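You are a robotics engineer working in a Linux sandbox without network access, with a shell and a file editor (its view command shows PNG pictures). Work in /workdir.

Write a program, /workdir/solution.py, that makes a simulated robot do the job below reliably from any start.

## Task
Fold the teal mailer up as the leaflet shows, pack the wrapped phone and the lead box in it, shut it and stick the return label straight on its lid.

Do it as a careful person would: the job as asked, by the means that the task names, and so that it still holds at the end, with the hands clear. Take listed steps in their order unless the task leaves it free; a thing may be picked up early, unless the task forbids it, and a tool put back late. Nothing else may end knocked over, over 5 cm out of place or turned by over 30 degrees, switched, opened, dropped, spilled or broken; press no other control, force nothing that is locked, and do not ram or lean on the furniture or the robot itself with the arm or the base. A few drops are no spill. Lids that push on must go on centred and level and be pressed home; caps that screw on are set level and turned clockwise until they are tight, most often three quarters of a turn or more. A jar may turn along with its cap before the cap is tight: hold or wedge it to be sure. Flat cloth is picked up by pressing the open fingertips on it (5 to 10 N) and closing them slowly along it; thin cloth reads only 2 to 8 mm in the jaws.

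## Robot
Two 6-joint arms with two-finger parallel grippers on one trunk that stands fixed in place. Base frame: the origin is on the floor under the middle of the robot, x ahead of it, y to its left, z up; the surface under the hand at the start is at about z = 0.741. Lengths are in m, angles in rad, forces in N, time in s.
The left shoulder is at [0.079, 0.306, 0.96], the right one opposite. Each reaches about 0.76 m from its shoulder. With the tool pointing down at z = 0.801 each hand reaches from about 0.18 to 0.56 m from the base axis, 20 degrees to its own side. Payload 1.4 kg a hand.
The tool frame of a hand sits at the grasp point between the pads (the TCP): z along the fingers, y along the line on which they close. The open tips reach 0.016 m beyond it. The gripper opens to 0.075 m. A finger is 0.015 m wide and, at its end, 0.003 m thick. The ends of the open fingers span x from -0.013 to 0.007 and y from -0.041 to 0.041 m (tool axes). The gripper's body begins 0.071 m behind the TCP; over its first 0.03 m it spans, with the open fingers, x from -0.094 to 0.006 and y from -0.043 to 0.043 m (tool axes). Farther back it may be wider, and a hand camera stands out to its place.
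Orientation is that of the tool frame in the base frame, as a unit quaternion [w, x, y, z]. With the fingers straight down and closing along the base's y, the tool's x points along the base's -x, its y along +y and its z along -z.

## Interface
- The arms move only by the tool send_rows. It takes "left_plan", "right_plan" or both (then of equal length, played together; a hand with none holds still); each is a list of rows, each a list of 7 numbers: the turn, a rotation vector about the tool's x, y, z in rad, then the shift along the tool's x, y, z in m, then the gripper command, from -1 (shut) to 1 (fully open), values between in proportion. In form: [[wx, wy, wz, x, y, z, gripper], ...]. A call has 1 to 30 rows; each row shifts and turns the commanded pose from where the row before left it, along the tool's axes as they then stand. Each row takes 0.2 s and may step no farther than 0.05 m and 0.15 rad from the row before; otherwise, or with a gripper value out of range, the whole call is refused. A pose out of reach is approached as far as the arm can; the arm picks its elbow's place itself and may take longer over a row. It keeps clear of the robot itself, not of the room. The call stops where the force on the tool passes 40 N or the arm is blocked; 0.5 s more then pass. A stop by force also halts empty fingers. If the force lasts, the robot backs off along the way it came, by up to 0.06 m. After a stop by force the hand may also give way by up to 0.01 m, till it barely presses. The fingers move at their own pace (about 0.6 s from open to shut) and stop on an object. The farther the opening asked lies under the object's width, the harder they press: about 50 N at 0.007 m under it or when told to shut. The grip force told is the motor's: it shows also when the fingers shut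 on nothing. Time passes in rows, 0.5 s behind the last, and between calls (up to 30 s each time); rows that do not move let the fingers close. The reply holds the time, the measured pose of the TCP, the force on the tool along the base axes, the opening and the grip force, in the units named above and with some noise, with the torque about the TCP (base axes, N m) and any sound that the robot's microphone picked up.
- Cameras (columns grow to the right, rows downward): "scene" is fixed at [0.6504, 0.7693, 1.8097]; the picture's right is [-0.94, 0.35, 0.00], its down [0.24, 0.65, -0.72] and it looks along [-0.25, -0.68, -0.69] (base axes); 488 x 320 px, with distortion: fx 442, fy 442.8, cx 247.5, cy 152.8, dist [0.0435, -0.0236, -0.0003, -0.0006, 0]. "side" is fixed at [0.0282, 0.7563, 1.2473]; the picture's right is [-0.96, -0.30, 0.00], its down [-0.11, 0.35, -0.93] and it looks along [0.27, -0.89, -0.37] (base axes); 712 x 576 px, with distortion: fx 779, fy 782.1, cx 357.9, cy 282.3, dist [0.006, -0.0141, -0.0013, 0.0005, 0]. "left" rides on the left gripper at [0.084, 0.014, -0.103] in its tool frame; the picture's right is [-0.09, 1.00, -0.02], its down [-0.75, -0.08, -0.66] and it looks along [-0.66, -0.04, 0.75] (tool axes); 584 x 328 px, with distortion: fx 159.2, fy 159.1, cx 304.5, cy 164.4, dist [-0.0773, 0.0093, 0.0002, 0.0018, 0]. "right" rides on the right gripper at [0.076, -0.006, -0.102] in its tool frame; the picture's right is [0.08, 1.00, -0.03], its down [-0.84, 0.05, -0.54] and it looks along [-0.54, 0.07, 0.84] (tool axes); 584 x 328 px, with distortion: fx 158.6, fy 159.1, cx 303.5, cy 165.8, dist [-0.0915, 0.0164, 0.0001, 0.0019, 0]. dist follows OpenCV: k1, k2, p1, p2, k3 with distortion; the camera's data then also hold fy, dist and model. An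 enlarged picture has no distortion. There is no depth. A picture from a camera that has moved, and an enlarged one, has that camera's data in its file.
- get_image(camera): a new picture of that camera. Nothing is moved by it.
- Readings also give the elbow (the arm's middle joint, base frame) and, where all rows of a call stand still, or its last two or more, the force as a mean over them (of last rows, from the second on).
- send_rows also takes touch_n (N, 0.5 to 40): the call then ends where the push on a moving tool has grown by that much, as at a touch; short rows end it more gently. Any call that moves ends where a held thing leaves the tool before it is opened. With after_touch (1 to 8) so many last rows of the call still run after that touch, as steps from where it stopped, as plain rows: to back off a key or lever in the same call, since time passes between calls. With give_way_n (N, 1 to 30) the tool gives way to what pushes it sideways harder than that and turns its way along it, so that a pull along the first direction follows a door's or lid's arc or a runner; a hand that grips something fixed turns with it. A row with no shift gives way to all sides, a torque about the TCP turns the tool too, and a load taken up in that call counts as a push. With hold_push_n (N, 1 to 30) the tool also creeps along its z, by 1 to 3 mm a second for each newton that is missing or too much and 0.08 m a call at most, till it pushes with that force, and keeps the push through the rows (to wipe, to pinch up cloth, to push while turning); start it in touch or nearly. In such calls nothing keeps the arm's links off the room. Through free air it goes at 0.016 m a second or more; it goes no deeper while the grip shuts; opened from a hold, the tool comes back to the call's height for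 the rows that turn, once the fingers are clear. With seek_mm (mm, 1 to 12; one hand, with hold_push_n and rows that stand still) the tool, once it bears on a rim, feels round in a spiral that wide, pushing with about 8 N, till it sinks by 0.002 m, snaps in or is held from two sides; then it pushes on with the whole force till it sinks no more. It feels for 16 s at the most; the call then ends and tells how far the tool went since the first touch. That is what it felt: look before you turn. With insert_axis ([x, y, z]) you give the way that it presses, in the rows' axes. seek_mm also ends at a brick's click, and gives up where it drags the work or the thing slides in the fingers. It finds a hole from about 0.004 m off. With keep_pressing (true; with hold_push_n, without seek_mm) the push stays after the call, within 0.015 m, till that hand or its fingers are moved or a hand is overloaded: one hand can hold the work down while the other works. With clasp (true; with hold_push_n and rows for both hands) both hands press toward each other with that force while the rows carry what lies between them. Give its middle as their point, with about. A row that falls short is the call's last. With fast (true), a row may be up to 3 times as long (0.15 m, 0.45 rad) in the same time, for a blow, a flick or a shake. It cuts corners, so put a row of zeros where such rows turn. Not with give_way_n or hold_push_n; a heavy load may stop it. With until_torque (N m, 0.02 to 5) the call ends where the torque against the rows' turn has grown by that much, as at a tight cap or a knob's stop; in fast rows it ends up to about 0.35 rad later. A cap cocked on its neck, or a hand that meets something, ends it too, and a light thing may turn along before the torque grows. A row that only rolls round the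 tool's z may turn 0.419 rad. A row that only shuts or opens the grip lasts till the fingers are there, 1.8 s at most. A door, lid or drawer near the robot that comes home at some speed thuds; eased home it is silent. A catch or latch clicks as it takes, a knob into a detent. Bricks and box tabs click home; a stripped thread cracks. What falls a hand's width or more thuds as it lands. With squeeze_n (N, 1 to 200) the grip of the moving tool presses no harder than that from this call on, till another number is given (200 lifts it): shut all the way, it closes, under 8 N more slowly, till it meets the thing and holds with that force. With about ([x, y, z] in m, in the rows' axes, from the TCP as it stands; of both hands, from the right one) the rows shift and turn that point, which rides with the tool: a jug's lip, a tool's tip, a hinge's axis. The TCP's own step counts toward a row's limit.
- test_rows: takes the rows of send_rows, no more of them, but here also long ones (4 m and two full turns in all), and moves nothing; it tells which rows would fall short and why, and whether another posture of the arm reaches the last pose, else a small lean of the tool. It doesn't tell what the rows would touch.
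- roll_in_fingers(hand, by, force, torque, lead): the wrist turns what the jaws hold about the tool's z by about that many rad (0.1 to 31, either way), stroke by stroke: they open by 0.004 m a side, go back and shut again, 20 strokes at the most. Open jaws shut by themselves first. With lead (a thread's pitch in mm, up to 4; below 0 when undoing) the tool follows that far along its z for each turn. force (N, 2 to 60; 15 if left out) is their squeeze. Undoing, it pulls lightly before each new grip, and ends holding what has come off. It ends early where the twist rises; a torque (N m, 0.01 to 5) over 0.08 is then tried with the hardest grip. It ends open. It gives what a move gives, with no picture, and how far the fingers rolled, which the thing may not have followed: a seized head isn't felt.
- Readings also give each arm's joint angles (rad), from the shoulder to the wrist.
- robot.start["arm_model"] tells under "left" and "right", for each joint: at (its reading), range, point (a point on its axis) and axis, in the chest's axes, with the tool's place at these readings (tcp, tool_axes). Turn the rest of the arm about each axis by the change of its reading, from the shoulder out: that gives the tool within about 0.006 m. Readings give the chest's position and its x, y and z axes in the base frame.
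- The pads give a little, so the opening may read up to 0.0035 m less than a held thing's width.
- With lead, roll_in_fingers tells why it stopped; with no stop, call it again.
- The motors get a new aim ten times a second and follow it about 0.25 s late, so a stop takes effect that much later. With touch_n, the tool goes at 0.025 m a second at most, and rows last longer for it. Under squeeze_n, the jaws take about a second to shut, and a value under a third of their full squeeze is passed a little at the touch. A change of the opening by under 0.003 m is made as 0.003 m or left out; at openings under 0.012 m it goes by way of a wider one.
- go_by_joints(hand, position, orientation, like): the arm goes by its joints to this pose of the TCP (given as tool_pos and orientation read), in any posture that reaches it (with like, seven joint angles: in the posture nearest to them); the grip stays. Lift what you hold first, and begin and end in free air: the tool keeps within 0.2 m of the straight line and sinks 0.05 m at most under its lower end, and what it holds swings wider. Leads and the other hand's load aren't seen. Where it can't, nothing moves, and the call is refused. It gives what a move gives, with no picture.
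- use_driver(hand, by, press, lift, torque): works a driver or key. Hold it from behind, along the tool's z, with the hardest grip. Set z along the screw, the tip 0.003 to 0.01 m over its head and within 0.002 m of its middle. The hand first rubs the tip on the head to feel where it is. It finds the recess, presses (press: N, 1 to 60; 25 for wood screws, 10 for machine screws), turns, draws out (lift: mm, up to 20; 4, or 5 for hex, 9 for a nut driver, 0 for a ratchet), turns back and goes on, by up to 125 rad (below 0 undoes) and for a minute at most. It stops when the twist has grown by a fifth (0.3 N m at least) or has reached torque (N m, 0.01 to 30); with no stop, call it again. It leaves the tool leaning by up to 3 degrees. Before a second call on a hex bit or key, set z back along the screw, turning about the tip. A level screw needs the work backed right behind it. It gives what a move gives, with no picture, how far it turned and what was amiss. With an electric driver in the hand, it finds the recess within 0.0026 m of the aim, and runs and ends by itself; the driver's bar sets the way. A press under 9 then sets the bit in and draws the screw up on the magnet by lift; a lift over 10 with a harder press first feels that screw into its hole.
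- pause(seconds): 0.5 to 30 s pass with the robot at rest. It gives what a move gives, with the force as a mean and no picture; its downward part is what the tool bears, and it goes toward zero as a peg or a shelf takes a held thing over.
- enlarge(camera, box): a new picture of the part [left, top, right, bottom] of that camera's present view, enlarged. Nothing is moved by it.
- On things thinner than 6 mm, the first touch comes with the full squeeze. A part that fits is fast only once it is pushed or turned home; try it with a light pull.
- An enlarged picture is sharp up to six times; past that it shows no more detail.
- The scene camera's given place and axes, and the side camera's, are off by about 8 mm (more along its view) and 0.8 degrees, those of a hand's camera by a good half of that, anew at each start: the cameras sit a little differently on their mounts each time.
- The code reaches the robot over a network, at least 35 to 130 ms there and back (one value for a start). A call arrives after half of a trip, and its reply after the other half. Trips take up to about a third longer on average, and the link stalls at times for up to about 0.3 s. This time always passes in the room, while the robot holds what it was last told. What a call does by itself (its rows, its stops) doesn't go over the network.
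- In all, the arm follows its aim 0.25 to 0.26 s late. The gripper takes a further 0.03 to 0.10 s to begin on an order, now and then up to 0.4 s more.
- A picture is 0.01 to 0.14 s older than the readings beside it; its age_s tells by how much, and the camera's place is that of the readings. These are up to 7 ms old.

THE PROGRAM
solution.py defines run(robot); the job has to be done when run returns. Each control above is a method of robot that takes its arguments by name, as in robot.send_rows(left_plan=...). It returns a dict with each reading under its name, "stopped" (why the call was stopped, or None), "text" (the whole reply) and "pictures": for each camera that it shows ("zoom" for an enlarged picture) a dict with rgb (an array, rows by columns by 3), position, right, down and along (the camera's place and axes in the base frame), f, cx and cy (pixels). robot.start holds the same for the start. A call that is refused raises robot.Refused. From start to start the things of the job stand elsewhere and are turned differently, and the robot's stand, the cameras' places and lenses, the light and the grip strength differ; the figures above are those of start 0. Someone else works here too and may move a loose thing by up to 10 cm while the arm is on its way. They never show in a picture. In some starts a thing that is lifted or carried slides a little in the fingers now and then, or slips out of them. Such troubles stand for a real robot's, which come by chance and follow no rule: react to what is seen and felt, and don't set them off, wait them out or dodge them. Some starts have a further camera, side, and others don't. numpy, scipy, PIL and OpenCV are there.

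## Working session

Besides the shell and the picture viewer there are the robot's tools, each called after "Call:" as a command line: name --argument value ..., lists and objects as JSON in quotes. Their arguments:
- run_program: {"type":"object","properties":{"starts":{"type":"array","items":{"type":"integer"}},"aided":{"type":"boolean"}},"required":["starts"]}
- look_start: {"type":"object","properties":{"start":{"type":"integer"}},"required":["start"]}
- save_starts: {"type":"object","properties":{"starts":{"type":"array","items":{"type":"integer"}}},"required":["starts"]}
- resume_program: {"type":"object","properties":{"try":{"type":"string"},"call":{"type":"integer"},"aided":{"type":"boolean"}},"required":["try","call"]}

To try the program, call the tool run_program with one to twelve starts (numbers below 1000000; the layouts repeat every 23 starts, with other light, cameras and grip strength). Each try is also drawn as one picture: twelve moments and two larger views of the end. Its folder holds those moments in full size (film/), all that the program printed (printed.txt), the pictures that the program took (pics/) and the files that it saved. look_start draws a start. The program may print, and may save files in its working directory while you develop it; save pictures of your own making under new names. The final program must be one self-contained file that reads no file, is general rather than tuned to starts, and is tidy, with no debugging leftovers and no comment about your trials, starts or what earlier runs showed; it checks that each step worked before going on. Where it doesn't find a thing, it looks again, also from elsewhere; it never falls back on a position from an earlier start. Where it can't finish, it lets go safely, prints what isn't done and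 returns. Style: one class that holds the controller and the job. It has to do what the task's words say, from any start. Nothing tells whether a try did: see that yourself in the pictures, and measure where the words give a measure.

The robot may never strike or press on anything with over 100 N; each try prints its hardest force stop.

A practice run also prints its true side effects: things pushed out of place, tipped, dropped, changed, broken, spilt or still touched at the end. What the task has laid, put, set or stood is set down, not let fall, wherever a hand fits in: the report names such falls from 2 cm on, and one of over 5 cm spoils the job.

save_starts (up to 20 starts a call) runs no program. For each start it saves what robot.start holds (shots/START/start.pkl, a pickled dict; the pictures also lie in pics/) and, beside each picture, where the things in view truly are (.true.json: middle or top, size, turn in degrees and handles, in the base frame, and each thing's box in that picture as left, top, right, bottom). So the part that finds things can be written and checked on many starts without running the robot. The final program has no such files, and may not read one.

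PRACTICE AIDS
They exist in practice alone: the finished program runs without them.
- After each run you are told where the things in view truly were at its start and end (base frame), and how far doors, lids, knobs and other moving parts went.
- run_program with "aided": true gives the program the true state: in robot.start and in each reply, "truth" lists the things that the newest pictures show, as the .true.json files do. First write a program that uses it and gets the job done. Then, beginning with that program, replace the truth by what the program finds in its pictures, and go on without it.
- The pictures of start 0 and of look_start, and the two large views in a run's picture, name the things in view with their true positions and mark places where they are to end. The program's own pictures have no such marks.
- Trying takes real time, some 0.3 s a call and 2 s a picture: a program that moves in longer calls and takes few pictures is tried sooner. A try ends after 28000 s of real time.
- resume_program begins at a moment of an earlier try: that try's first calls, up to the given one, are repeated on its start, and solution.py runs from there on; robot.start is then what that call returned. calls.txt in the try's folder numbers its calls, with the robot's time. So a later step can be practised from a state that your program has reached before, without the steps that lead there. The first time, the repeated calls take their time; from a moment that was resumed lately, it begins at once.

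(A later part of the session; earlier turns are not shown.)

```bash
cd /workdir/src; cat e_fold.py
```

```text
    # ------------------------------------------------------------ folding

    def ready(self, *hands):
        """Bring hands to where they overlook the mailer, with the fingers out of the line of sight."""
        for hand in hands:
            self.fly(hand, self.at(hand, 205, max(-85, 260 - self.box[0, 3]), 140, 3,
                                   np.clip((self.box[0, 3] - 340) / 6, 0, 12)), 110)

    def drag(self):
        """Slide the blank to the work place with a hand on each outer wall."""
        shift, spots = self.bench @ inv(self.box), {}
        for hand in HANDS:
            options = [self.at(hand, 120, v, 1, 10, back, roll).pose
                       for v, roll, back in product((-10, 35, 85), (90, 60), (0, 10, 20, 30))
                       if v < 56 or not self.folds["back wall"]]
            spots[hand] = min(options, key=lambda spot: round(sum(
                self.shortfall(hand, raised(frame, height)) for frame in (spot, shift @ spot) for height in (0, 50))))
            self.fly(hand, Aim(raised(spots[hand], 20), 0), 90)
        self.move_both({hand: [spots[hand], Aim(spots[hand], 0, (0, 0, -3))] for hand in HANDS}, 40)
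        ends = {hand: shift @ self.tip(hand) for hand in HANDS}
        aims = {hand: shift @ spots[hand] for hand in HANDS}
        for _ in range(3):
            self.move_both({hand: [Aim(aims[hand], 0, (0, 0, -3))] for hand in HANDS}, 40)
            aims = {hand: pose((ends[hand] - self.tip(hand))[:3, 3].clip(-15, 15) * (0.8, 0.8, 0)) @ aims[hand]
                    for hand in HANDS}
        self.move_both({hand: [shift @ spots[hand], raised(shift @ spots[hand], 90)] for hand in HANDS})
        self.box = self.bench
        self.look()

    def tow(self):
        """Slide the mailer to the work place by its upright front wall."""
        hand = min(HANDS, key=lambda hand: round(self.shortfall(hand, self.wall_grip(hand, height=80).pose)))
        self.take_front_wall(hand)
        self.move(hand, self.wall_grip(hand))
        self.box = self.bench
        self.move(hand, self.wall_grip(hand, height=6), speed=40)
        self.leave_front_wall(hand)
        self.ready(*HANDS)
        self.look()

    def shove(self):
        """Slide the shut mailer to the work place with the left fingertips on its lid."""
        def pads(w, force=0):
            return self.at("left", 0, -10, w, 0, 20, 0, 70, push=(0, 0, -force))

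        self.fly("left", pads(80), 110)
        self.move("left", pads(58), pads(58, 4), speed=40)
        self.box = self.bench
        self.move("left", pads(58, 4), pads(58), pads(80), speed=40)
        self.ready("left")
        self.look(hands=["left"])

    def put_in_place(self, tolerance=35):
        """Bring the mailer to the work place, if it lies farther from it than a tolerance and can be taken hold of."""
        if 20 < self.folds["lid"] <= 85:
            return
        for _ in range(4):
            if distance(self.box, self.bench) < tolerance:
                return
            slide = self.shove if self.folds["lid"] > 85 else self.tow if self.folds["front wall"] > 68 else self.drag
            slide()
        if distance(self.box, self.bench) > 35:
            raise Unfinished("the mailer could not be slid to where both hands reach it")

    def hold(self, hand, u, v, out, back, roll, force, height=80):
        """Press the card onto the table with shut fingers, leaning back farther if the reach asks for it."""
        while back < 45 and self.box[0, 3] + v > 420 and self.shortfall(hand, self.at(hand, u, v, 40, out, back, roll).pose) > 1:
            back += 4
        spot = self.at(hand, u, v, 2, out, back, roll).pose
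        self.fly(hand, Aim(raised(spot, 20), 0), height)
        self.move(hand, spot, Aim(spot, 0, (0, 0, -force)), speed=40)

    def let_go(self, hand):
        spot = self.arms[hand].goal
        self.move(hand, spot, raised(spot, 20), speed=60)

    def bite(self, tilt, angle=32):
        """Turn the flat left wing up by its edge, which sticks to a pad that was seated on the table; the angle reached."""
        hand = "left"

        def pad(turn, beyond, above=0, force=0, press=0):
            reach, height = 82.5 + 50 * cos(turn) + beyond, 50 * sin(turn) + 6 * sin(tilt) + above
            return self.at(hand, reach, 174, height, 8 - 0.4 * turn, tilt, 0, 20, 1, (-force, 0, -press))

        self.fly(hand, pad(0, 6, 10), 30)
        self.settle(hand)
        self.move(hand, pad(0, 6, -1.5), pad(0, 6, -1.5, 0, 3), speed=18)
        self.move(hand, *[pad(0, -3, -1.5, force, 3) for force in (0, 2, 4, 6)], speed=18)
        for force in (8, 10, 12):
            if self.box[:3, 0] @ (self.tip(hand) - pad(0, 0).pose)[:3, 3] >= 0:
                break
            self.move(hand, pad(0, -3, -1.5, force, 3))
        self.move(hand, pad(0, -3, -1.5, 5, 4), pad(0, -3, -1.5, 5, 18), pad(0, -3, -1.5, 6, 18))
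        self.move(hand, pad(0, -3, 0, 6))
        seat, turn, reached = self.tip(hand)[2, 3], 0, 0
        while turn < angle + 10 and reached < angle - 3:
            turn += np.clip((angle - reached) / 3, 2, 8)
            self.move(hand, pad(turn, -3, 0, 6), speed=15)
            rise = np.degrees(np.arcsin(np.clip((self.tip(hand)[2, 3] - seat) / 46, 0, 1)))
            if norm((self.tip(hand) - pad(rise, -3).pose)[:2, 3]) > 12:
                break
            reached = rise
        self.move(hand, pad(turn, -3, 0, 3), pad(turn, 0), pad(turn / 2, 14, 12), pad(turn / 2, 24, 12), speed=40)
        self.shot(half=30, p=self.tip(hand)[:3, 3], save=False);self.note('bite',tilt,reached,'rest',self.ang('left lid wing'))
        return reached

    def scoop(self, tilt):
        """Catch the raised edge of the left wing with shut fingers, and roll them in under it."""
        hand, low = "left", 6 * sin(tilt) - 1

        def fingers(u, w, out, force=0, press=0):
            return self.at(hand, u, 174, low + w, out, tilt, push=(-force, 0, -press))

        self.move(hand, fingers(141, 12, 18), speed=60)
        self.settle(hand)
        self.move(hand, fingers(141, 0, 18), fingers(141, 0, 18, 0, 2),
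                  *[fingers(131, 0, 18, force, 2) for force in (0, 2, 4, 5)], speed=18)
        self.move(hand, fingers(129, 8, 26, 3), fingers(122, 13, 46), speed=18)
        self.move(hand, self.at(hand, 114, 172, 10, 60, 20), speed=30)
        self.shot(half=60, p=self.tip(hand)[:3, 3], save=False);self.where(hand, 'scoop')

    def overlap(self, touch, name, angle):
        """How far shut fingers would sink into a panel's outer face, were it folded by an angle, and that way."""
        index = NAMES.index(name)
        frame = self.box @ panel_frames({**self.folds, name: angle})[index]
        points = apply(inv(frame), self.bulk(Aim(touch, 0))[:2 * len(FINGER)])
        return CARD + points[panel_at(points) == index, 2].max(initial=-99), frame[:3, 2]

    def against(self, hand, name, angle, spot, lean):
        """An aim that lays the shut fingers on a panel's outer face, were it folded by an angle."""
        frame = self.box @ panel_frames({**self.folds, name: angle})[NAMES.index(name)]
        touch = pose(apply(frame, (SIDE[hand] * spot[0], spot[1], 0)), self.at(hand, 0, 0, 0, *lean).pose[:3, :3])
        depth, inward = self.overlap(touch, name, angle)
        touch = pose(-depth * inward) @ touch
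        return Aim(raised(touch, max(0, self.box[2, 3] + 6 - touch[2, 3])), 0)

    def crease(self, hand, name, finger, start, turn):
        """Fold a panel well over and hold it there, so that it springs back only to about square."""
        self.move(hand, *[finger(angle) for angle in np.linspace(start, turn, 8)], speed=50)
        aim = turn
        for _ in range(4):
            angles = np.arange(turn + 5, turn - 40, -1)
            felt = next((angle for angle in angles if self.overlap(self.tip(hand), name, angle)[0] > 0), turn - 40)
            if felt > turn - 2 or aim > turn + 28:
                break
            aim += min(1.3 * (turn - felt), 14)
            self.move(hand, finger(aim), speed=50)
        self.wait(3)
        self.shot(save=False);self.where(hand, 'over %.0f' % turn)

    def press_wall(self, hand, name, finger, start, turn, force):
        """Fold a wall over till its ears bear on the sides, and press it on from there."""
        self.move(hand, *[finger(angle) for angle in np.linspace(start, turn, 7)], speed=50)
        push = self.box[:3, :3] @ (0, -0.55 * force * PANELS[name].outward[1], -force)
        self.move(hand, finger(turn)._replace(push=push))
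        self.wait(3)
        self.shot(save=False);self.where(hand, 'pressed %.0f' % force)
        self.move(hand, *[finger(angle) for angle in (turn, 135, 110, 85, 70)], speed=70)

    def raise_back_wall(self):
        """Get the left fingers under the lid by way of its wing, and sweep the back wall up."""
        hand = "left"
        tilt = next((tilt for tilt in range(0, 36, 3)
                     if self.shortfall(hand, self.at(hand, 100, 174, 30, -6, tilt).pose) < 0.5), 36)
        self.hold("right", 60, 175, 20, 15, 0, 16)
        self.watch(hand)
        self.fly(hand, self.at(hand, 130, 174, 40, 8, tilt, 0, 20), 70)
        if any(self.bite(tilt) > 20 for _ in range(3)):
            self.scoop(tilt)
            self.let_go("right")
            self.hold("right", -20, -34, 25, 10, 90, 12)
            path = [(70, 168, 9, 62, 20), (70, 155, 22, 69, 14), (70, 130, 42, 72, 6), (70, 105, 56, 72, 0),
                    (70, 80, 60, 72, 0), (70, 55, 52, 68, -2), (70, 25, 40, 64, -4), (70, 63, 48, 66, -2),
                    (70, 100, 30, 68, 3), (165, 100, 50, 55, 12)]
            self.move(hand, *[self.at(hand, *point) for point in path], speed=40)
        self.let_go("right")
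        self.ready(*HANDS)
        self.folds.update({"back wall": 48, "left lid wing": 19})
        self.look("back wall", "left lid wing")

    def crease_back_wall(self):
        hand = "left"

        def finger(angle):
            return self.against(hand, "back wall", angle, (68, np.interp(angle, (85, 160), (103, 110))), (np.interp(angle, (70, 130), (70, 60)), -3, 0))

        self.hold("right", -22, -92, 5, 38, 90, 12, 50)
        self.watch(hand)
        way_in = [self.at(hand, *point) for point in ((180, 60, 80, 40, 10), (165, 108, 42, 60, 10), (70, 105, 30, 62, 5))]
        self.move(hand, *way_in)
        self.move(hand, self.at(hand, 70, 88, 50, 68, 0), speed=50)
        self.press_wall(hand, "back wall", finger, 85, 160, 11)
        self.move(hand, *way_in[::-1])
        self.let_go("right")
        self.ready(*HANDS)
        self.folds.update({"back wall": 85, "left back ear": -10, "right back ear": -10})
        self.look("back wall")

    def turned(self, aim, point, axes):
        """An aim turned about a point of the mailer's frame."""
        return aim._replace(pose=self.box @ pose(point, axes) @ pose(np.negative(point)) @ inv(self.box) @ aim.pose)

    def on_wing(self, hand, u, w, out, gap, forward, fold=0):
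        """An aim with a wing of the upright lid between the fingers, were the lid tilted forward and the wing folded."""
        aim = self.turned(self.at(hand, u, 56, w, out, 0, 90, gap), (SIDE[hand] * 82.5, 56, 0), rz(-SIDE[hand] * fold))
        return self.turned(aim, (0, 56, 0), rx(forward))

    def raise_front_wall(self):
        """Tip the mailer by the lid's right wing, so that the left fingers get under the front wall."""
        hand, tilt = "left", self.folds["back wall"] - 87

        def wing(u, w, gap, forward=tilt):
            return self.on_wing("right", u, w, 45, gap, forward)

        def edge(angle, gap=0, radius=32):
            return self.turned(self.at(hand, 62, -56, radius, 10, 0, 90, gap), (0, -56, 0), rx(90 - angle))

        upright = wing(114, 126, 0, 6)
        self.move("right", wing(160, 150, 60), wing(114, 126, 60))
        self.watch(hand)
        self.grip("right", 13)
        self.squeeze("right", 15)
        self.move("right", upright, self.turned(upright, (138, 0, 0), ry(12)), speed=40)
        self.fly(hand, self.at(hand, 62, -140, 22, 5, 30, 90, 60, -1), 90)
        self.move(hand, self.at(hand, 62, -92, 22, 5, 43, 90, 60, -1), speed=50)
        self.move_both({"right": [upright], hand: [self.at(hand, 62, -88, 23, 5, 43, 90, 30, -1)]}, speed=40)
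        self.move(hand, self.at(hand, 62, -88, 21, 5, 43, 90, 13, -1), speed=20)
        self.squeeze(hand, 25)
        self.move_both({"right": [wing(114, 126, 0)], hand: [edge(47)]}, speed=50)
        self.release("right", 60)
        self.move("right", wing(165, 150, 60), speed=70)
        self.move(hand, *[edge(angle) for angle in (65, 85, 105)], speed=50)
        self.move(hand, *[edge(angle) for angle in (85, 65)], speed=50)
        self.release(hand, 30)
        self.move(hand, edge(65, 30, 80), self.at(hand, 90, -120, 90, 30, 20, 90))
        self.ready(*HANDS)
        self.folds["front wall"] = 50
        self.look("front wall")

    def crease_front_wall(self):
        hand = "left"

        def finger(angle):
            return self.against(hand, "front wall", angle, (68, -np.interp(angle, (45, 90), (106, 100))), (42, 20, 90))

        self.hold("right", 0, 22, 42, 10, 90, 12, 100)
        self.watch(hand)
        start = 38
        self.move(hand, self.at(hand, 90, -125, 90, 42, 20, 90), self.at(hand, 68, -125, 35, 42, 20, 90), finger(start))
        self.press_wall(hand, "front wall", finger, start, 157, 0.8)
        self.let_go("right")
        self.ready(*HANDS)
        self.folds["front wall"] = 85
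        self.look("front wall", "left front ear", "right front ear")

    def fold_ear(self, hand, end, turn=151):
        """Sweep an ear inward, low down and with the very fingertips, so that its wall stays up."""
        name, sign = f"{hand} {end} ear", 1 if end == "back" else -1
        # Along the ear's turn: its angle, the finger's place on the flat blank, and its lean out and back.
        course = np.transpose({"back": [(-15, 129, 82, 50, 26), (50, 129, 70, 50, 26), (90, 129, 68, 48, 28), (140, 129, 67, 30, 38)],
                               "front": [(-15, 131, 72, 48, 24), (50, 130, 68, 52, 20), (90, 129, 68, 53, 16), (140, 129, 67, 52, 15)]}[end])

        def finger(angle):
            u, v, out, back = (np.interp(angle, course[0], values) for values in course[1:])
            return self.against(hand, name, angle, (u, sign * v), (out, back, 0))

        def beside(aim, outward, upward):
            return Aim(pose(self.box[:3, :3] @ (outward * SIDE[hand], 0, upward)) @ aim.pose, 0)

        self.folds["back wall"] = min(self.folds["back wall"], 90 if self.folds[OTHER[hand] + " outer wall"] > 85 else 76)
        start = self.folds[name] - 15
        self.move(hand, beside(finger(start), 35, 40), finger(start))
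        self.crease(hand, name, finger, start, turn)
        self.move(hand, *[finger(angle) for angle in np.linspace(turn, 60, 5)[1:]], speed=60)
        self.move(hand, beside(finger(60), 45, 40))
        self.folds[name] = 0.57 * turn
< truncated lines 278-303 >
...hand, 118, 120, 33, 13, tilt, fold / 2))
        self.squeeze(hand, 15)
        self.move(hand, *[self.on_wing(hand, 118, 120, 33, 0, 12, angle) for angle in (0, -16, -32)], speed=40)
        self.wait(2)
        self.move(hand, self.on_wing(hand, 118, 120, 33, 0, 0), speed=40)
        self.release(hand, 60)
        self.move(hand, self.on_wing(hand, 165, 140, 40, 60, 0), speed=70)
        self.ready(hand)
        self.folds[hand + " lid wing"] = 0
        self.look(hands=[hand])

    def fold_ears(self, hand):
        self.take_front_wall(OTHER[hand])
        self.look(hands=[hand])
        if self.folds[hand + " lid wing"] > 5:
            self.flatten_wing(hand)
        for end in ("back", "front"):
            if self.folds[f"{hand} {end} ear"] < EAR_FOLD:
                self.fold_ear(hand, end)
        self.leave_front_wall(OTHER[hand])
        self.ready(*HANDS)
        self.look(f"{hand} back ear", f"{hand} front ear")

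    def straddle(self, hand, outer, bend):
        """The inner finger on a side's inner wall, and the outer finger behind its outer wall, at these folds."""
        out = np.interp(outer + bend, (90, 135, 180, 265), (48, 40, 28, 0))
        u = 91 + 58 * cos(outer) + 40 * cos(outer + bend) - 6 * sin(bend / 2) ** 2
        w = 58 * sin(outer) + 40 * sin(outer + bend) + 3 * sin(bend)
        upto = min(outer, 90)
        gap = min((95 + 58 * cos(upto) - u) / cos(out), ((95 - u) * sin(upto) + w * cos(upto)) / sin(upto + out))
        return self.at(hand, u, -8, w, out, min(40, 12 + (outer + bend) / 7), 0, np.clip(gap, 14 * (bend > 20), OPEN), -1)

    def side_grip(self, hand, press=0, tip=0, v=6, w=5, gap=0):
        """An aim with a side's two ears between the fingers, which stand on the card; tipped to that side."""
        aim = self.at(hand, 89, v, w, 0, 35, 0, gap, push=(0, 0, -press))
        return self.turned(aim, (SIDE[hand] * 91, 0, 0), ry(SIDE[hand] * tip))

    def right_back_wall(self, hand):
        """Draw the back wall upright again by its ear."""
        def ear(angle, gap=0, press=0, w=32):
            return self.turned(self.side_grip(hand, press, v=21, w=w, gap=gap), (0, 56, 0), rx(angle - 90))

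        self.take_front_wall(OTHER[hand])
        self.look(hands=[hand])
        start = max(66, self.folds["back wall"])
        self.fly(hand, self.side_grip(hand, v=-10, w=80, gap=34), 100)
        self.move(hand, ear(start, 34), ear(start, 13), speed=50)
        self.squeeze(hand, 10)
        self.move(hand, ear(84, press=3), ear(94, press=6), speed=20)
        self.see(hand, 'drawn')
        self.move(hand, ear(90))
        self.leave_side(hand)
        self.leave_front_wall(OTHER[hand])
        self.ready(*HANDS)
        self.folds["back wall"] = 84
        self.look()

    def take_side(self, hand):
        """Hold the mailer down by one side."""
        height = 9 if self.folds[hand + " outer wall"] > 85 else 7
        self.fly(hand, self.side_grip(hand, v=-10, w=80, gap=34), 100)
        self.watch(OTHER[hand])
        self.move(hand, self.side_grip(hand, w=height + 2, gap=34), speed=50)
        self.watch(OTHER[hand])
        self.pinch_side(hand, height)

    def pinch_side(self, hand, height, v=6):
        """Pinch a side at a height and stand the fingers on the card; how far they sank.

        The pinch is light at first, because loose ears must turn in it as they sink.
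        """
        self.move(hand, self.side_grip(hand, v=v, w=height, gap=20), speed=50)
        self.settle(hand, 0.8)
        self.where(hand, 'set %.1f' % height)
        start = self.tip(hand)
        self.squeeze(hand, 8)
        self.move(hand, *[self.side_grip(hand, press, v=v) for press in (2, 4, 6, 8, 10, 11)], speed=20)
        self.wait(1)
        self.squeeze(hand, 20)
        self.where(hand, 'held')
        self.folds.update({"front wall": 87, "back wall": 87, hand + " front ear": 89, hand + " back ear": 89})
        self.look(hands=[OTHER[hand]])
        return (start - self.tip(hand))[2, 3]

    def square_walls(self, hand):
        """Draw the front and back walls to just short of square, as a side needs them, by sinking their ears.

        The pads barely span both ears, so the pinch shifts toward the wall that lags.
        """
        sink, v = 3, 5.5
        for tolerance in (1.8, 2.4, 2.4, 2.4, 2.7, 3, 3.5, 4):
            front, back = lags = np.array([86.1 - self.folds["front wall"], 87.4 - self.folds["back wall"]])
            if lags.max() < tolerance and lags.min() > -2.4:
                return
            height = (self.tip(hand) - self.box)[2, 3] + np.clip(sink + min(lags.mean(), lags.min() + 1.5), 1, 13)
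            v = np.clip(v + np.clip(0.4 * (back - front), -2, 2), 1, 10)
            self.release(hand, 20)
            sink = self.pinch_side(hand, height, v)

    def leave_side(self, hand):
        self.move(hand, self.arms[hand].goal)
        self.release(hand, 30)
        self.move(hand, self.side_grip(hand, v=-10, w=80, gap=30))

    def raise_side(self, hand):
        """Tip the held mailer, so that the fingers get under a flat side, and sweep that up."""
        other, outside = OTHER[hand], self.at(hand, 222, -8, 30, 35, 15, 0)
        sweep = [self.straddle(hand, outer, 14) for outer in (25, 40, 55, 70, 80, 92)]
        self.move(other, self.side_grip(other, 1, 11), speed=30)
        self.fly(hand, outside, 110)
        self.move(hand, self.at(hand, 186, -8, 18, 45, 15, 0), speed=50)
        self.move(other, self.side_grip(other, 1), self.side_grip(other, 10), speed=30)
        self.move(hand, *sweep, speed=35)
        self.see(hand, 'raised', -1)
        self.move(hand, *sweep[::-1], outside, speed=60)
        self.ready(hand)
        self.folds[hand + " outer wall"] = 50
        self.look(hand + " outer wall", hands=[hand], or_else=[{hand + " outer wall": 3, hand + " wall top": 26}])

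    def roll_side(self, hand):
        """Bend a raised side over its ears, and crease its narrow top by closing the fingers round that corner."""
        def jaws(gap, press=0, force=0.8, u=92, w=43):
            return self.at(hand, u, -8, w, 50, 25, 0, gap, 1, (-force, 0, -press))

        if self.folds[hand + " inner wall"] > 45:
            way = [jaws(OPEN, 0, *stage) for stage in ((0, 150, 25), (0, 126, 23), (0.5, 113, 35), ())]
        else:
            way = [self.at(hand, 222, -8, 40, 35, 15, 0)] + [self.straddle(hand, outer, 14) for outer in (25, 40, 55, 70, 80)]
            way += [self.straddle(hand, 92, bend) for bend in (15, 35, 55)]
        self.fly(hand, way[0], 130)
        self.move(hand, *way, speed=35)
        self.see(hand, 'b55', -1)
        self.move(hand, jaws(48), jaws(30, 2), speed=15)
        self.see(hand, 'j30', -1)
        self.move(hand, jaws(15, 6), speed=15)
        self.see(hand, 'j18', -1)
        self.move(hand, jaws(30, 1), jaws(50), self.straddle(hand, 92, 90)._replace(push=jaws(50).push), speed=30)
        self.see(hand, 'bent', -1)

    def fold_side(self, hand):
        """Roll a side over its ears and home, while the other hand holds the opposite side."""
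        other, ears = OTHER[hand], [hand + " front ear", hand + " back ear"]
        outer, top, inner = (f"{hand} {part}" for part in ("outer wall", "wall top", "inner wall"))
        loose = self.folds[other + " outer wall"] < 85
        if min(self.folds[ear] for ear in ears) < EAR_FOLD:
            self.fold_ears(hand)
        if loose and self.folds["back wall"] < 80:
            self.right_back_wall(other)
        self.take_side(other)
        if self.folds[outer] < 30:
            self.raise_side(hand)
        if self.folds[outer] < 30:
            self.folds.update(dict.fromkeys(ears, EAR_FOLD - 7))
            self.leave_side(other)
            return self.ready(other)
        if loose:
            self.square_walls(other)
        if self.folds[outer] < 85:
            self.roll_side(hand)
            self.where(other, 'hold')
            self.lock_side(hand)
        else:
            self.press_side(hand)
        self.leave_side(other)
        self.ready(*HANDS)
        self.folds.update(dict.fromkeys([outer, top, inner] + ears, 90))
        if self.has_clicked(hand):
            return self.look()
        self.folds.update({top: 80, inner: 100})
        self.look(or_else=[{outer: angle, top: 50, inner: 62} for angle in (38, 52)])
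        if self.folds[outer] < 85:
            self.look(outer)

    def has_clicked(self, hand):
        """Whether both tabs of a side were heard going home; the sides are folded in the hands' order."""
        return self.clicks >= 2 * (1 + HANDS.index(hand))

    def press_side(self, hand):
        """Press a side that stands, but has not clicked, home from above."""
        def ridge(w, force=0):
            return self.at(hand, 88, -5, w, 0, 25, 90, push=(0, 0, -force))

        self.fly(hand, ridge(70), 100)
        self.settle(hand)
        self.move(hand, ridge(59), *[ridge(59, force) for force in (3, 6, 18)], speed=20)
        self.wait(2)
        self.see(hand, 'ridge')
        self.let_go(hand)
        self.ready(hand)

    def lock_side(self, hand):
        """Pinch a side's inner wall to its outer wall, and pull it down till its tabs click."""
        def pinch(w, gap=0, press=0):
            return self.at(hand, 91, -2, w, 0, 38, 0, gap, push=(0, 0, -press))

        self.move(hand, *[self.straddle(hand, 90, bend)._replace(push=(0, 0, -2)) for bend in (112, 135, 155)], speed=35)
        self.move(hand, pinch(26, 13), speed=20)
        for force in (6, 14, 30):
            self.squeeze(hand, force)
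            self.wait(1)
            if self.trial('nolock' + hand): break  # dev
            if 4 < self.opening(hand) < 8:
                self.move(hand, pinch(18, press=9 + force / 2), speed=10)
                self.see(hand, 'down')
                self.move(hand, pinch(18))
            if self.has_clicked(hand):
                break
        self.release(hand, 13)
        self.move(hand, pinch(22, 50))
        self.fly(hand, self.at(hand, 100, -40, 100, 10, 30, 0, 60), 90)

    def fold_wing(self, hand):
        """Sweep a wing round with one finger, and pinch it toward the lid with the other behind that."""
        def finger(angle, radius=38, gap=None):
            depth = radius * sin(angle)
            gap = gap or max(14, depth + 10)
            aim = self.at(hand, 86 + radius * cos(angle), 58 - min(depth, gap), 112, 52, 0, 90, gap, -1)
            return self.turned(aim, (0, 56, 58), rx(5))

        last = finger(140, 42 if self.folds[hand + " lid wing"] < 60 else 50, 13)
        self.take_front_wall(OTHER[hand])
        self.move(hand, self.at(hand, 165, 20, 120, 45, 5, 90, 14), self.at(hand, 160, 80, 110, 52, 0, 90, 14))
        self.move(hand, finger(-35, 48), *map(finger, (0, 20, 40, 65, 90, 110, 130)),
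                  last._replace(push=self.box[:3, :3] @ (-SIDE[hand], 0, 0.6)), speed=35)
        self.see(hand, 'wing', -1)
        self.wait(3)
        self.move(hand, finger(140, 42, 50), finger(90, 50, 70), finger(45, 75, 70), speed=50)
        self.move(hand, self.at(hand, 165, 20, 120, 45, 5, 90, 50))
        self.leave_front_wall(OTHER[hand])
        self.ready(*HANDS)
        self.folds[hand + " lid wing"] = 90
        self.look("lid", hand + " lid wing")

    def on_tuck(self, u, lid, tuck, radius, back, gap, finger, push):
        """An aim for the left hand on the tuck flap, were the lid and the flap folded by these angles."""
        v = 56 - 110 * sin(lid) - radius * sin(lid + tuck)
        w = 58 + 110 * cos(lid) + radius * cos(lid + tuck)
        return self.turned(self.at("left", u, v, w, 30, 0, 90, gap, finger, push), (0, v, w), rx(back))

    def crease_tuck(self):
        """Pinch the tuck flap and bend it over while bearing down, so that the mailer stays put."""
        hand = "left"

        def pinch(lid, tuck, gap=0, radius=25, push=(0, 0, 0)):
            return self.on_tuck(15, lid, tuck, radius, lid + tuck, gap, 0, push)

        lid = self.folds["lid"] + self.folds["back wall"] - 90
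        self.fly(hand, pinch(lid, 0, 50, 70), 240)
        self.move(hand, pinch(lid, 0, 50), pinch(lid, 0, 13), speed=60)
        self.watch("right")
        self.squeeze(hand, 30)
        self.move(hand, pinch(-2, 0, push=(0, 0, -8)), pinch(-6, 25, push=(0, 1.5, -8)), pinch(-9, 50, push=(0, 1.5, -8)), speed=40)
        self.move(hand, pinch(-12, 80, push=(0, 1.5, -8)), pinch(-14, 104, push=(0, 1.5, -8)), speed=40)
        self.wait(2)
        self.see(hand, '100')
        self.move(hand, pinch(-7, 85, push=(0, 1, -6)), pinch(0, 60), speed=40)
        self.release(hand, 30)
        self.move(hand, pinch(0, 60, 30, 75))
        self.ready(hand)
        self.folds["tuck flap"] = 60
        self.look("lid", "tuck flap")

    def shut_lid(self):
        """Pinch the tuck flap toward the lid, swing both down, let the flap go inside the front wall and press it home.

        The right fingers lie behind the back wall meanwhile, so that the mailer cannot slide out of the pinch.
        """
        hand = "left"

        def wedge(lid, tuck=108, radius=37, slant=27, spare=0, inward=0.8, onward=1):
            back = min(lid - slant, 45)
            gap = min(OPEN, (radius * sin(tuck) + 1.5) / cos(back - lid) + spare)
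            return self.on_tuck(-30, lid, tuck, radius, back, gap, -1, rx(lid + 19) @ (0, -onward, -inward))

        def press(w, back, gap, force):
            return self.turned(self.at(hand, -30, -15, w, 30, 0, 90, gap, 1, (0, 0, -force)), (0, -15, w), rx(back))

        behind = [self.at("right", *point) for point in ((175, 50, 90, 40), (140, 76, 45, 47), (40, 75, 36, 48))]
        lid, tuck = self.folds["lid"] + self.folds["back wall"] - 90, self.folds["tuck flap"]
        lids = np.linspace(lid, np.clip(lid, 23, 45), 4)
        self.fly(hand, wedge(lid, tuck - 20, 43, -10, 25, 0, 0), 220)
        self.settle(hand)
        self.watch("right")
        self.move("right", *behind)
        self.move("right", self.at("right", 40, 68, 36, 48), speed=30)
        self.move(hand, wedge(lid, tuck, 42, -8, 16, 1, 0), wedge(lids[1], 80, 41, 6, 8, 2.1, 0.2),
                  wedge(lids[2], 97, 39, 18, 6, 1.9, 0.4), wedge(lids[3], inward=1.5, onward=0.7), speed=30)
        self.see(hand, 'seat', -1)
        self.move(hand, *map(wedge, np.linspace(lids[3], 72, 7)[1:]), speed=30)
        self.see(hand, 'l72', -1)
        self.move(hand, press(79, 28, 42, 2), press(77, 0, 48, 2), press(76, 0, 70, 2), speed=30)
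        self.move(hand, press(60, 0, 70, 2), press(58, 0, 70, 6), speed=20)
        self.see(hand, 'press', 1)
        self.move("right", *behind[::-1])
        self.let_go(hand)
        self.ready(*HANDS)
        self.wait(3)
        self.folds.update({"lid": 91, "tuck flap": 88})
        self.peek('free')
        self.look("lid", or_else=[{"lid": lid, "tuck flap": tuck} for lid, tuck in product((35, 55), (45, 75))])
        if self.folds["lid"] < 70:
            self.look("lid", "tuck flap")
```

```bash
cd /workdir/src; cat a_head.py
```

```text
"""Fold the teal mailer, pack it, shut it and stick the return label on its lid.

Lengths are in mm and angles in degrees, except joint angles and rotation vectors (rad).
The mailer's frame lies in the middle of its base: u to the right, v toward the lid, w up.
A hand's pose is that of the point between its fingertips.
"""
import re
from collections import namedtuple
from contextlib import suppress
from itertools import product
from types import SimpleNamespace

import cv2
import numpy as np
from numpy.linalg import inv, norm
from scipy.optimize import least_squares
from scipy.spatial.transform import Rotation

# ---------------------------------------------------------------- geometry


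def sin(degrees):
    return np.sin(np.radians(degrees))


def cos(degrees):
    return np.cos(np.radians(degrees))


def rot(vector):
    return cv2.Rodrigues(np.array(vector, float))[0]


def log(matrix):
    return Rotation.from_matrix(matrix).as_rotvec()


def rx(degrees):
    return rot([np.radians(degrees), 0, 0])


def ry(degrees):
    return rot([0, np.radians(degrees), 0])


def rz(degrees):
    return rot([0, 0, np.radians(degrees)])


def pose(place=(0, 0, 0), axes=np.eye(3)):
    frame = np.eye(4)
    frame[:3, :3], frame[:3, 3] = axes, place
    return frame


def twist(six):
    return pose(six[:3], rot(six[3:6]))


def untwist(frame):
    return np.r_[frame[:3, 3], log(frame[:3, :3])]


def apply(frame, points):
    return np.asarray(points, float) @ frame[:3, :3].T + frame[:3, 3]


def squared(axes):
    """The rotation nearest to three rounded axes."""
    left, _, right = np.linalg.svd(np.array(axes, float).T)
    return left @ right


def heading(frame):
    return np.degrees(np.arctan2(frame[1, 0], frame[0, 0]))


def wrap(degrees, period=360):
    return (degrees + period / 2) % period - period / 2


def distance(first, second):
    """How far two poses on the table lie apart; a degree counts as 3 mm."""
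    return max(norm((first - second)[:2, 3]), 3 * abs(heading(inv(first) @ second)))


def blend(first, second, share):
    turn = log(first[:3, :3].T @ second[:3, :3])
    return pose(first[:3, 3] + share * (second - first)[:3, 3], first[:3, :3] @ rot(share * turn))


def raised(frame, height):
    return pose((0, 0, height)) @ frame


def lattice(low, high, spacing):
    return np.array(list(product(*[np.linspace(a, b, 1 + int(np.ceil((b - a) / spacing))) for a, b in zip(low, high)])))


def clearance(points, top, size):
    """How far points stay from a cuboid that is given by the pose of its top; below 0 inside it."""
    beyond = abs(apply(inv(top), points) + (0, 0, size[2] / 2)) - np.divide(size, 2)
    return (norm(np.maximum(beyond, 0), axis=1) + np.minimum(beyond.max(1), 0)).min()


def footprint(top, size):
    return apply(top, lattice((-size[0] / 2, -size[1] / 2, -size[2]), (size[0] / 2, size[1] / 2, -size[2]), 15))


# ---------------------------------------------------------------- the robot

HANDS = ("left", "right")
SIDE = {"left": -1, "right": 1}
OTHER = {"left": "right", "right": "left"}
JOINTS = [0, 1, 3, 4, 5, 6]
TIP = pose((0, 0, 16))
WRIST = (-44, 0, -182)
OPEN = 75
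STAND = pose((0, 0, 850)), (286, 720, 850)  # the top and the size of what the arms stand on
STRETCHED = 0.55  # the elbow's angle where the arm is all but straight
DOWN = np.array([[0., -1, 0], [-1, 0, 0], [0, 0, -1]])  # in u, v, w: the camera toward the robot
STIFFNESS = np.array([80, 80, 80, 10, 10, 10]) * 1e3  # N mm / rad
DEAD_BAND = np.array([7, 19, 13, 12, 14, 13]) * 1e-3  # rad by which friction holds a joint back
LAG = np.array([0, 0, 0, 0.45, 0.45, 0.45])  # rows by which the wrist trails the other joints
LINK_MASS = np.array([1.47, 0.98, 0.47, 0.4, 0.6])
# Usual size of an arm's errors: joint zeros, sag per N m, gear scale, backlash, camera mount.
ERROR_SIZE = np.array([[0.03] * 6, [0.003] * 3 + [0.02] * 3, [0.008] * 6, [0.002] * 6,
                       [4] * 3 + [0.008] * 3])

# Where a hand looks at the blank from to learn these errors: u, v, w, lean out, lean back, roll.
POSTURES = [(130, 60, 150, 20, 0, 0), (190, 20, 75, 10, 0, 30), (60, 40, 110, -5, 5, 0), (0, 70, 130, 10, 30, -15),
            (70, 110, 150, 35, 25, 10), (60, 50, 100, 55, 10, 0), (150, 70, 80, 50, -15, 20),
            (60, 70, 140, 35, -20, 70), (120, 60, 90, 10, 0, 95), (40, 40, 150, 10, 30, 80),
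            (110, 20, 90, 25, 45, 60), (170, 60, 170, 25, 10, 40)]

FINGER = [(0, -6, 2.3), (-14, -18, 4.5), (-28, -30, 6.7), (-47, -47, 14), (-61, -70, 20), (-70, -98, 24)]  # z, x, thickness
FINGER = np.array([(x, y, z) for z in np.arange(0, -71, -3.5)
                   for edge, thick in [[np.interp(-z, -np.array(FINGER)[:, 0], np.array(FINGER)[:, k]) for k in (1, 2)]]
                   for x in np.linspace(edge, 6, 2 - int(edge / 10)) for y in (0, thick)])
HAND_BODY = np.vstack([lattice((-98, -41, -108), (6, 41, -86), 25), lattice((-70, -26, -210), (-18, 26, -130), 26),
                       lattice((70, -25, -150), (103, 25, -112), 40)])

Aim = namedtuple("Aim", "pose gap push", defaults=(None, (0, 0, 0)))
View = namedtuple("View", "pose f centre rgb teal vote")

# ---------------------------------------------------------------- the mailer

CARD = 0.75  # half the card's thickness
EAR_FOLD = 77  # an ear that is folded less than this stands in the way of its side
Panel = namedtuple("Panel", "parent hinge outward outline")


def cut_blank():
    """The panels of the flat blank, parents first."""
    def across(half):
        return half + [(-u, v) for u, v in half[::-1]]

    def along(half):
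        return half + [(u, -v) for u, v in half[::-1]]

    ear = [(88.5, 58.5), (135.8, 58.5), (140, 62.6), (140, 96.5), (114.8, 110.5), (88.5, 112.2)]
    wing = [(82.5, 116.6), (91, 117.7), (99.3, 121.5), (107.5, 128.1), (115.7, 136.9), (124, 148.6),
            (132.3, 162.6), (132.3, 201.3), (82.5, 219.3)]
    front = [(88.5, -56), (88.5, -113.6), (10.5, -113.6), (9, -108.5), (5.2, -104.5), (1, -103.2)]
    tuck = [(78.3, 224), (78.3, 255), (76.8, 263.3), (72.6, 270.1), (65.7, 274.7), (57.5, 276.3)]
    panels = {
        "base": Panel(None, (0, 0), (0, 0), across([(90.8, -56), (90.8, 56)])),
        "front wall": Panel("base", (0, -56), (0, -1), across(front)),
        "back wall": Panel("base", (0, 56), (0, 1), across([(88.5, 56), (88.5, 114)])),
        "lid": Panel("back wall", (0, 114), (0, 1), across([(82.5, 114), (82.5, 224)])),
        "tuck flap": Panel("lid", (0, 224), (0, 1), across(tuck))}
    for side, sign in SIDE.items():
        for name, parent, outline in (
                ("front ear", "front wall", [(u, -v) for u, v in ear]),
                ("back ear", "back wall", ear),
                ("lid wing", "lid", wing),
                ("outer wall", "base", along([(90.8, 56.7), (148.7, 56.7)])),
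                ("wall top", side + " outer wall", along([(148.7, 53.8), (153.6, 53.8)])),
                ("inner wall", side + " wall top", along([(153.6, 53.5), (209.4, 50.5)]))):
            outline = [(sign * u, v) for u, v in outline]
            panels[f"{side} {name}"] = Panel(parent, outline[0], (sign, 0), outline)
    return panels


PANELS = cut_blank()
NAMES = list(PANELS)


def panel_frames(folds):
    """For each panel, the motion that takes it from the flat blank to where the folds put it."""
    frames = {None: np.eye(4)}
    for name, panel in PANELS.items():
        turn = rot(np.radians(folds.get(name, 0)) * np.array([panel.outward[1], -panel.outward[0], 0]))
        hinge = np.array([*panel.hinge, 0])
        frames[name] = frames[panel.parent] @ pose(hinge - turn @ hinge, turn)
    return np.array([frames[name] for name in NAMES])


def hangs_on(name, other):
    return name is not None and (name == other or hangs_on(PANELS[name].parent, other))


def draw_blank():
    chart = np.full((1200, 1200), 255, np.uint8)
    for index, panel in enumerate(PANELS.values()):
        cv2.fillPoly(chart, [np.int32(np.round(np.array(panel.outline) * 2 + 600))], index)
    return chart


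CHART = draw_blank()
CARRIES = np.array([[hangs_on(name, other) for name in NAMES] for other in NAMES])


def panel_at(points):
    """The index of the panel at points of the flat blank, 255 beside it."""
    cell = np.clip(points[..., :2] * 2 + 600.5, 0, 1199).astype(int)
    return CHART[cell[..., 1], cell[..., 0]]


def sample_edges(spacing=5):
    """Points on the panels' outlines: place, tangent, outward normal, panel, hinge (0 if cut)."""
    rows = []
    for index, panel in enumerate(PANELS.values()):
        corners = np.c_[panel.outline, np.zeros(len(panel.outline))]
        sense = np.sign(cv2.contourArea(np.float32(panel.outline), True))
        for start, end in zip(corners, np.roll(corners, -1, 0)):
            count = int(norm(end - start) / spacing)
            for k in range(count):
                place = start + (end - start) * (k + 0.5) / count
                tangent = (end - start) / norm(end - start)
                outward = sense * np.cross(tangent, [0, 0, 1])
                beyond = int(panel_at(place + outward))
                rows.append((place, tangent, outward, index, 0 if beyond == 255 else max(index, beyond)))
    return SimpleNamespace(**dict(zip(("place", "tangent", "outward", "panel", "hinge"),
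                                      map(np.array, zip(*rows)))))


EDGES = sample_edges()


# ---------------------------------------------------------------- the loose things


def closing(image, size):
    return cv2.morphologyEx(image, cv2.MORPH_CLOSE, cv2.getStructuringElement(cv2.MORPH_ELLIPSE, (size, size)))


def pink(rgb):
    redness = (rgb[..., 0] - rgb[..., 1]) / (rgb[..., 0] + rgb[..., 1] + 60)
    redness -= np.median(np.r_[0, redness[(rgb.min(2) > 60) & (abs(redness) < 0.1)]])
    return closing(np.uint8(redness > 0.6 * np.median(np.r_[0.15, redness[redness > 0.1]])), 25)


def printed(rgb):
    """Where there is print with something pale all round it."""
    paper = closing(rgb, 13) + 10
    level = paper[..., :2].min(2)
    even = cv2.erode(level, np.ones((7, 7))) > 0.8 * cv2.dilate(level, np.ones((7, 7)))
    pale = (level > 70) & (level > 0.72 * paper[..., :2].max(2))
    return closing(np.uint8(even & pale & (rgb[..., 0] + 10 < 0.92 * paper[..., 0])), 7)


def white(rgb):
    """Where it is paler than anything nearby, print aside, and something dark is not far."""
    level = closing(rgb.min(2), 21)
    palest, darkest = cv2.dilate(level, np.ones((41, 41))), cv2.erode(level, np.ones((81, 81)))
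    return cv2.morphologyEx(np.uint8((level > 0.8 * palest) & (level > 1.7 * darkest + 10)), cv2.MORPH_OPEN,
                            cv2.getStructuringElement(cv2.MORPH_ELLIPSE, (17, 17)))


# A thing is known by a mark on its top: a test for the mark's pixels, and the mark's length and width.
Thing = namedtuple("Thing", "name size mark mark_size squeeze")
PHONE = Thing("wrapped phone", (138, 58, 17), pink, (141, 64), 20)
LEAD_BOX = Thing("lead box", (85, 45, 20), printed, (58, 17), 8)
LABEL = Thing("return label", (90, 60, 75), white, (88, 58), 15)
LOW_CARRY, HIGH_CARRY = 35, 80  # how high a thing is carried: over the other one, over the mailer's walls
LABEL_SEAT = pose((20, 0, 57))  # on the shut mailer
# Where a hand looks for things from: x, y to its own side, height over their tops, lean out, lean back, roll.
LOOKOUTS = [(320, 170, 150, -25, 0, 90), (410, 250, 180, -25, 10, 105), (290, 350, 190, -5, 10, 105),
            (400, 290, 190, -10, 20, 45), (460, 300, 150, -25, 0, 75), (340, 270, 155, 10, 12, 0),
            (310, 140, 180, 20, -5, -90), (450, 130, 190, 10, 10, -90)]


class Unfinished(Exception):
    """A step of the job could not be done."""


class OutOfReach(Unfinished):
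    """An arm cannot follow a path."""


class Disturbed(Unfinished):
    """A hand met something, or the mailer was moved while a hand was on its way to it."""


class Packer:
    """The controller of both arms, their sight, and the job."""

    def __init__(self, robot):
        self.robot = robot
        self.reply = robot.start
        self.clicks = 0
        self.arms = {}
        for hand in HANDS:
            self.set_up_arm(hand)
        self.box = pose((360, -40, 741), rz(-90))  # the mailer's pose; at first the middle of the search for it
        self.bench = self.far_bench = None  # where it is folded, and where once its back wall is up
        self.folds = dict.fromkeys(NAMES, 0.0)
        self.places = {}
```

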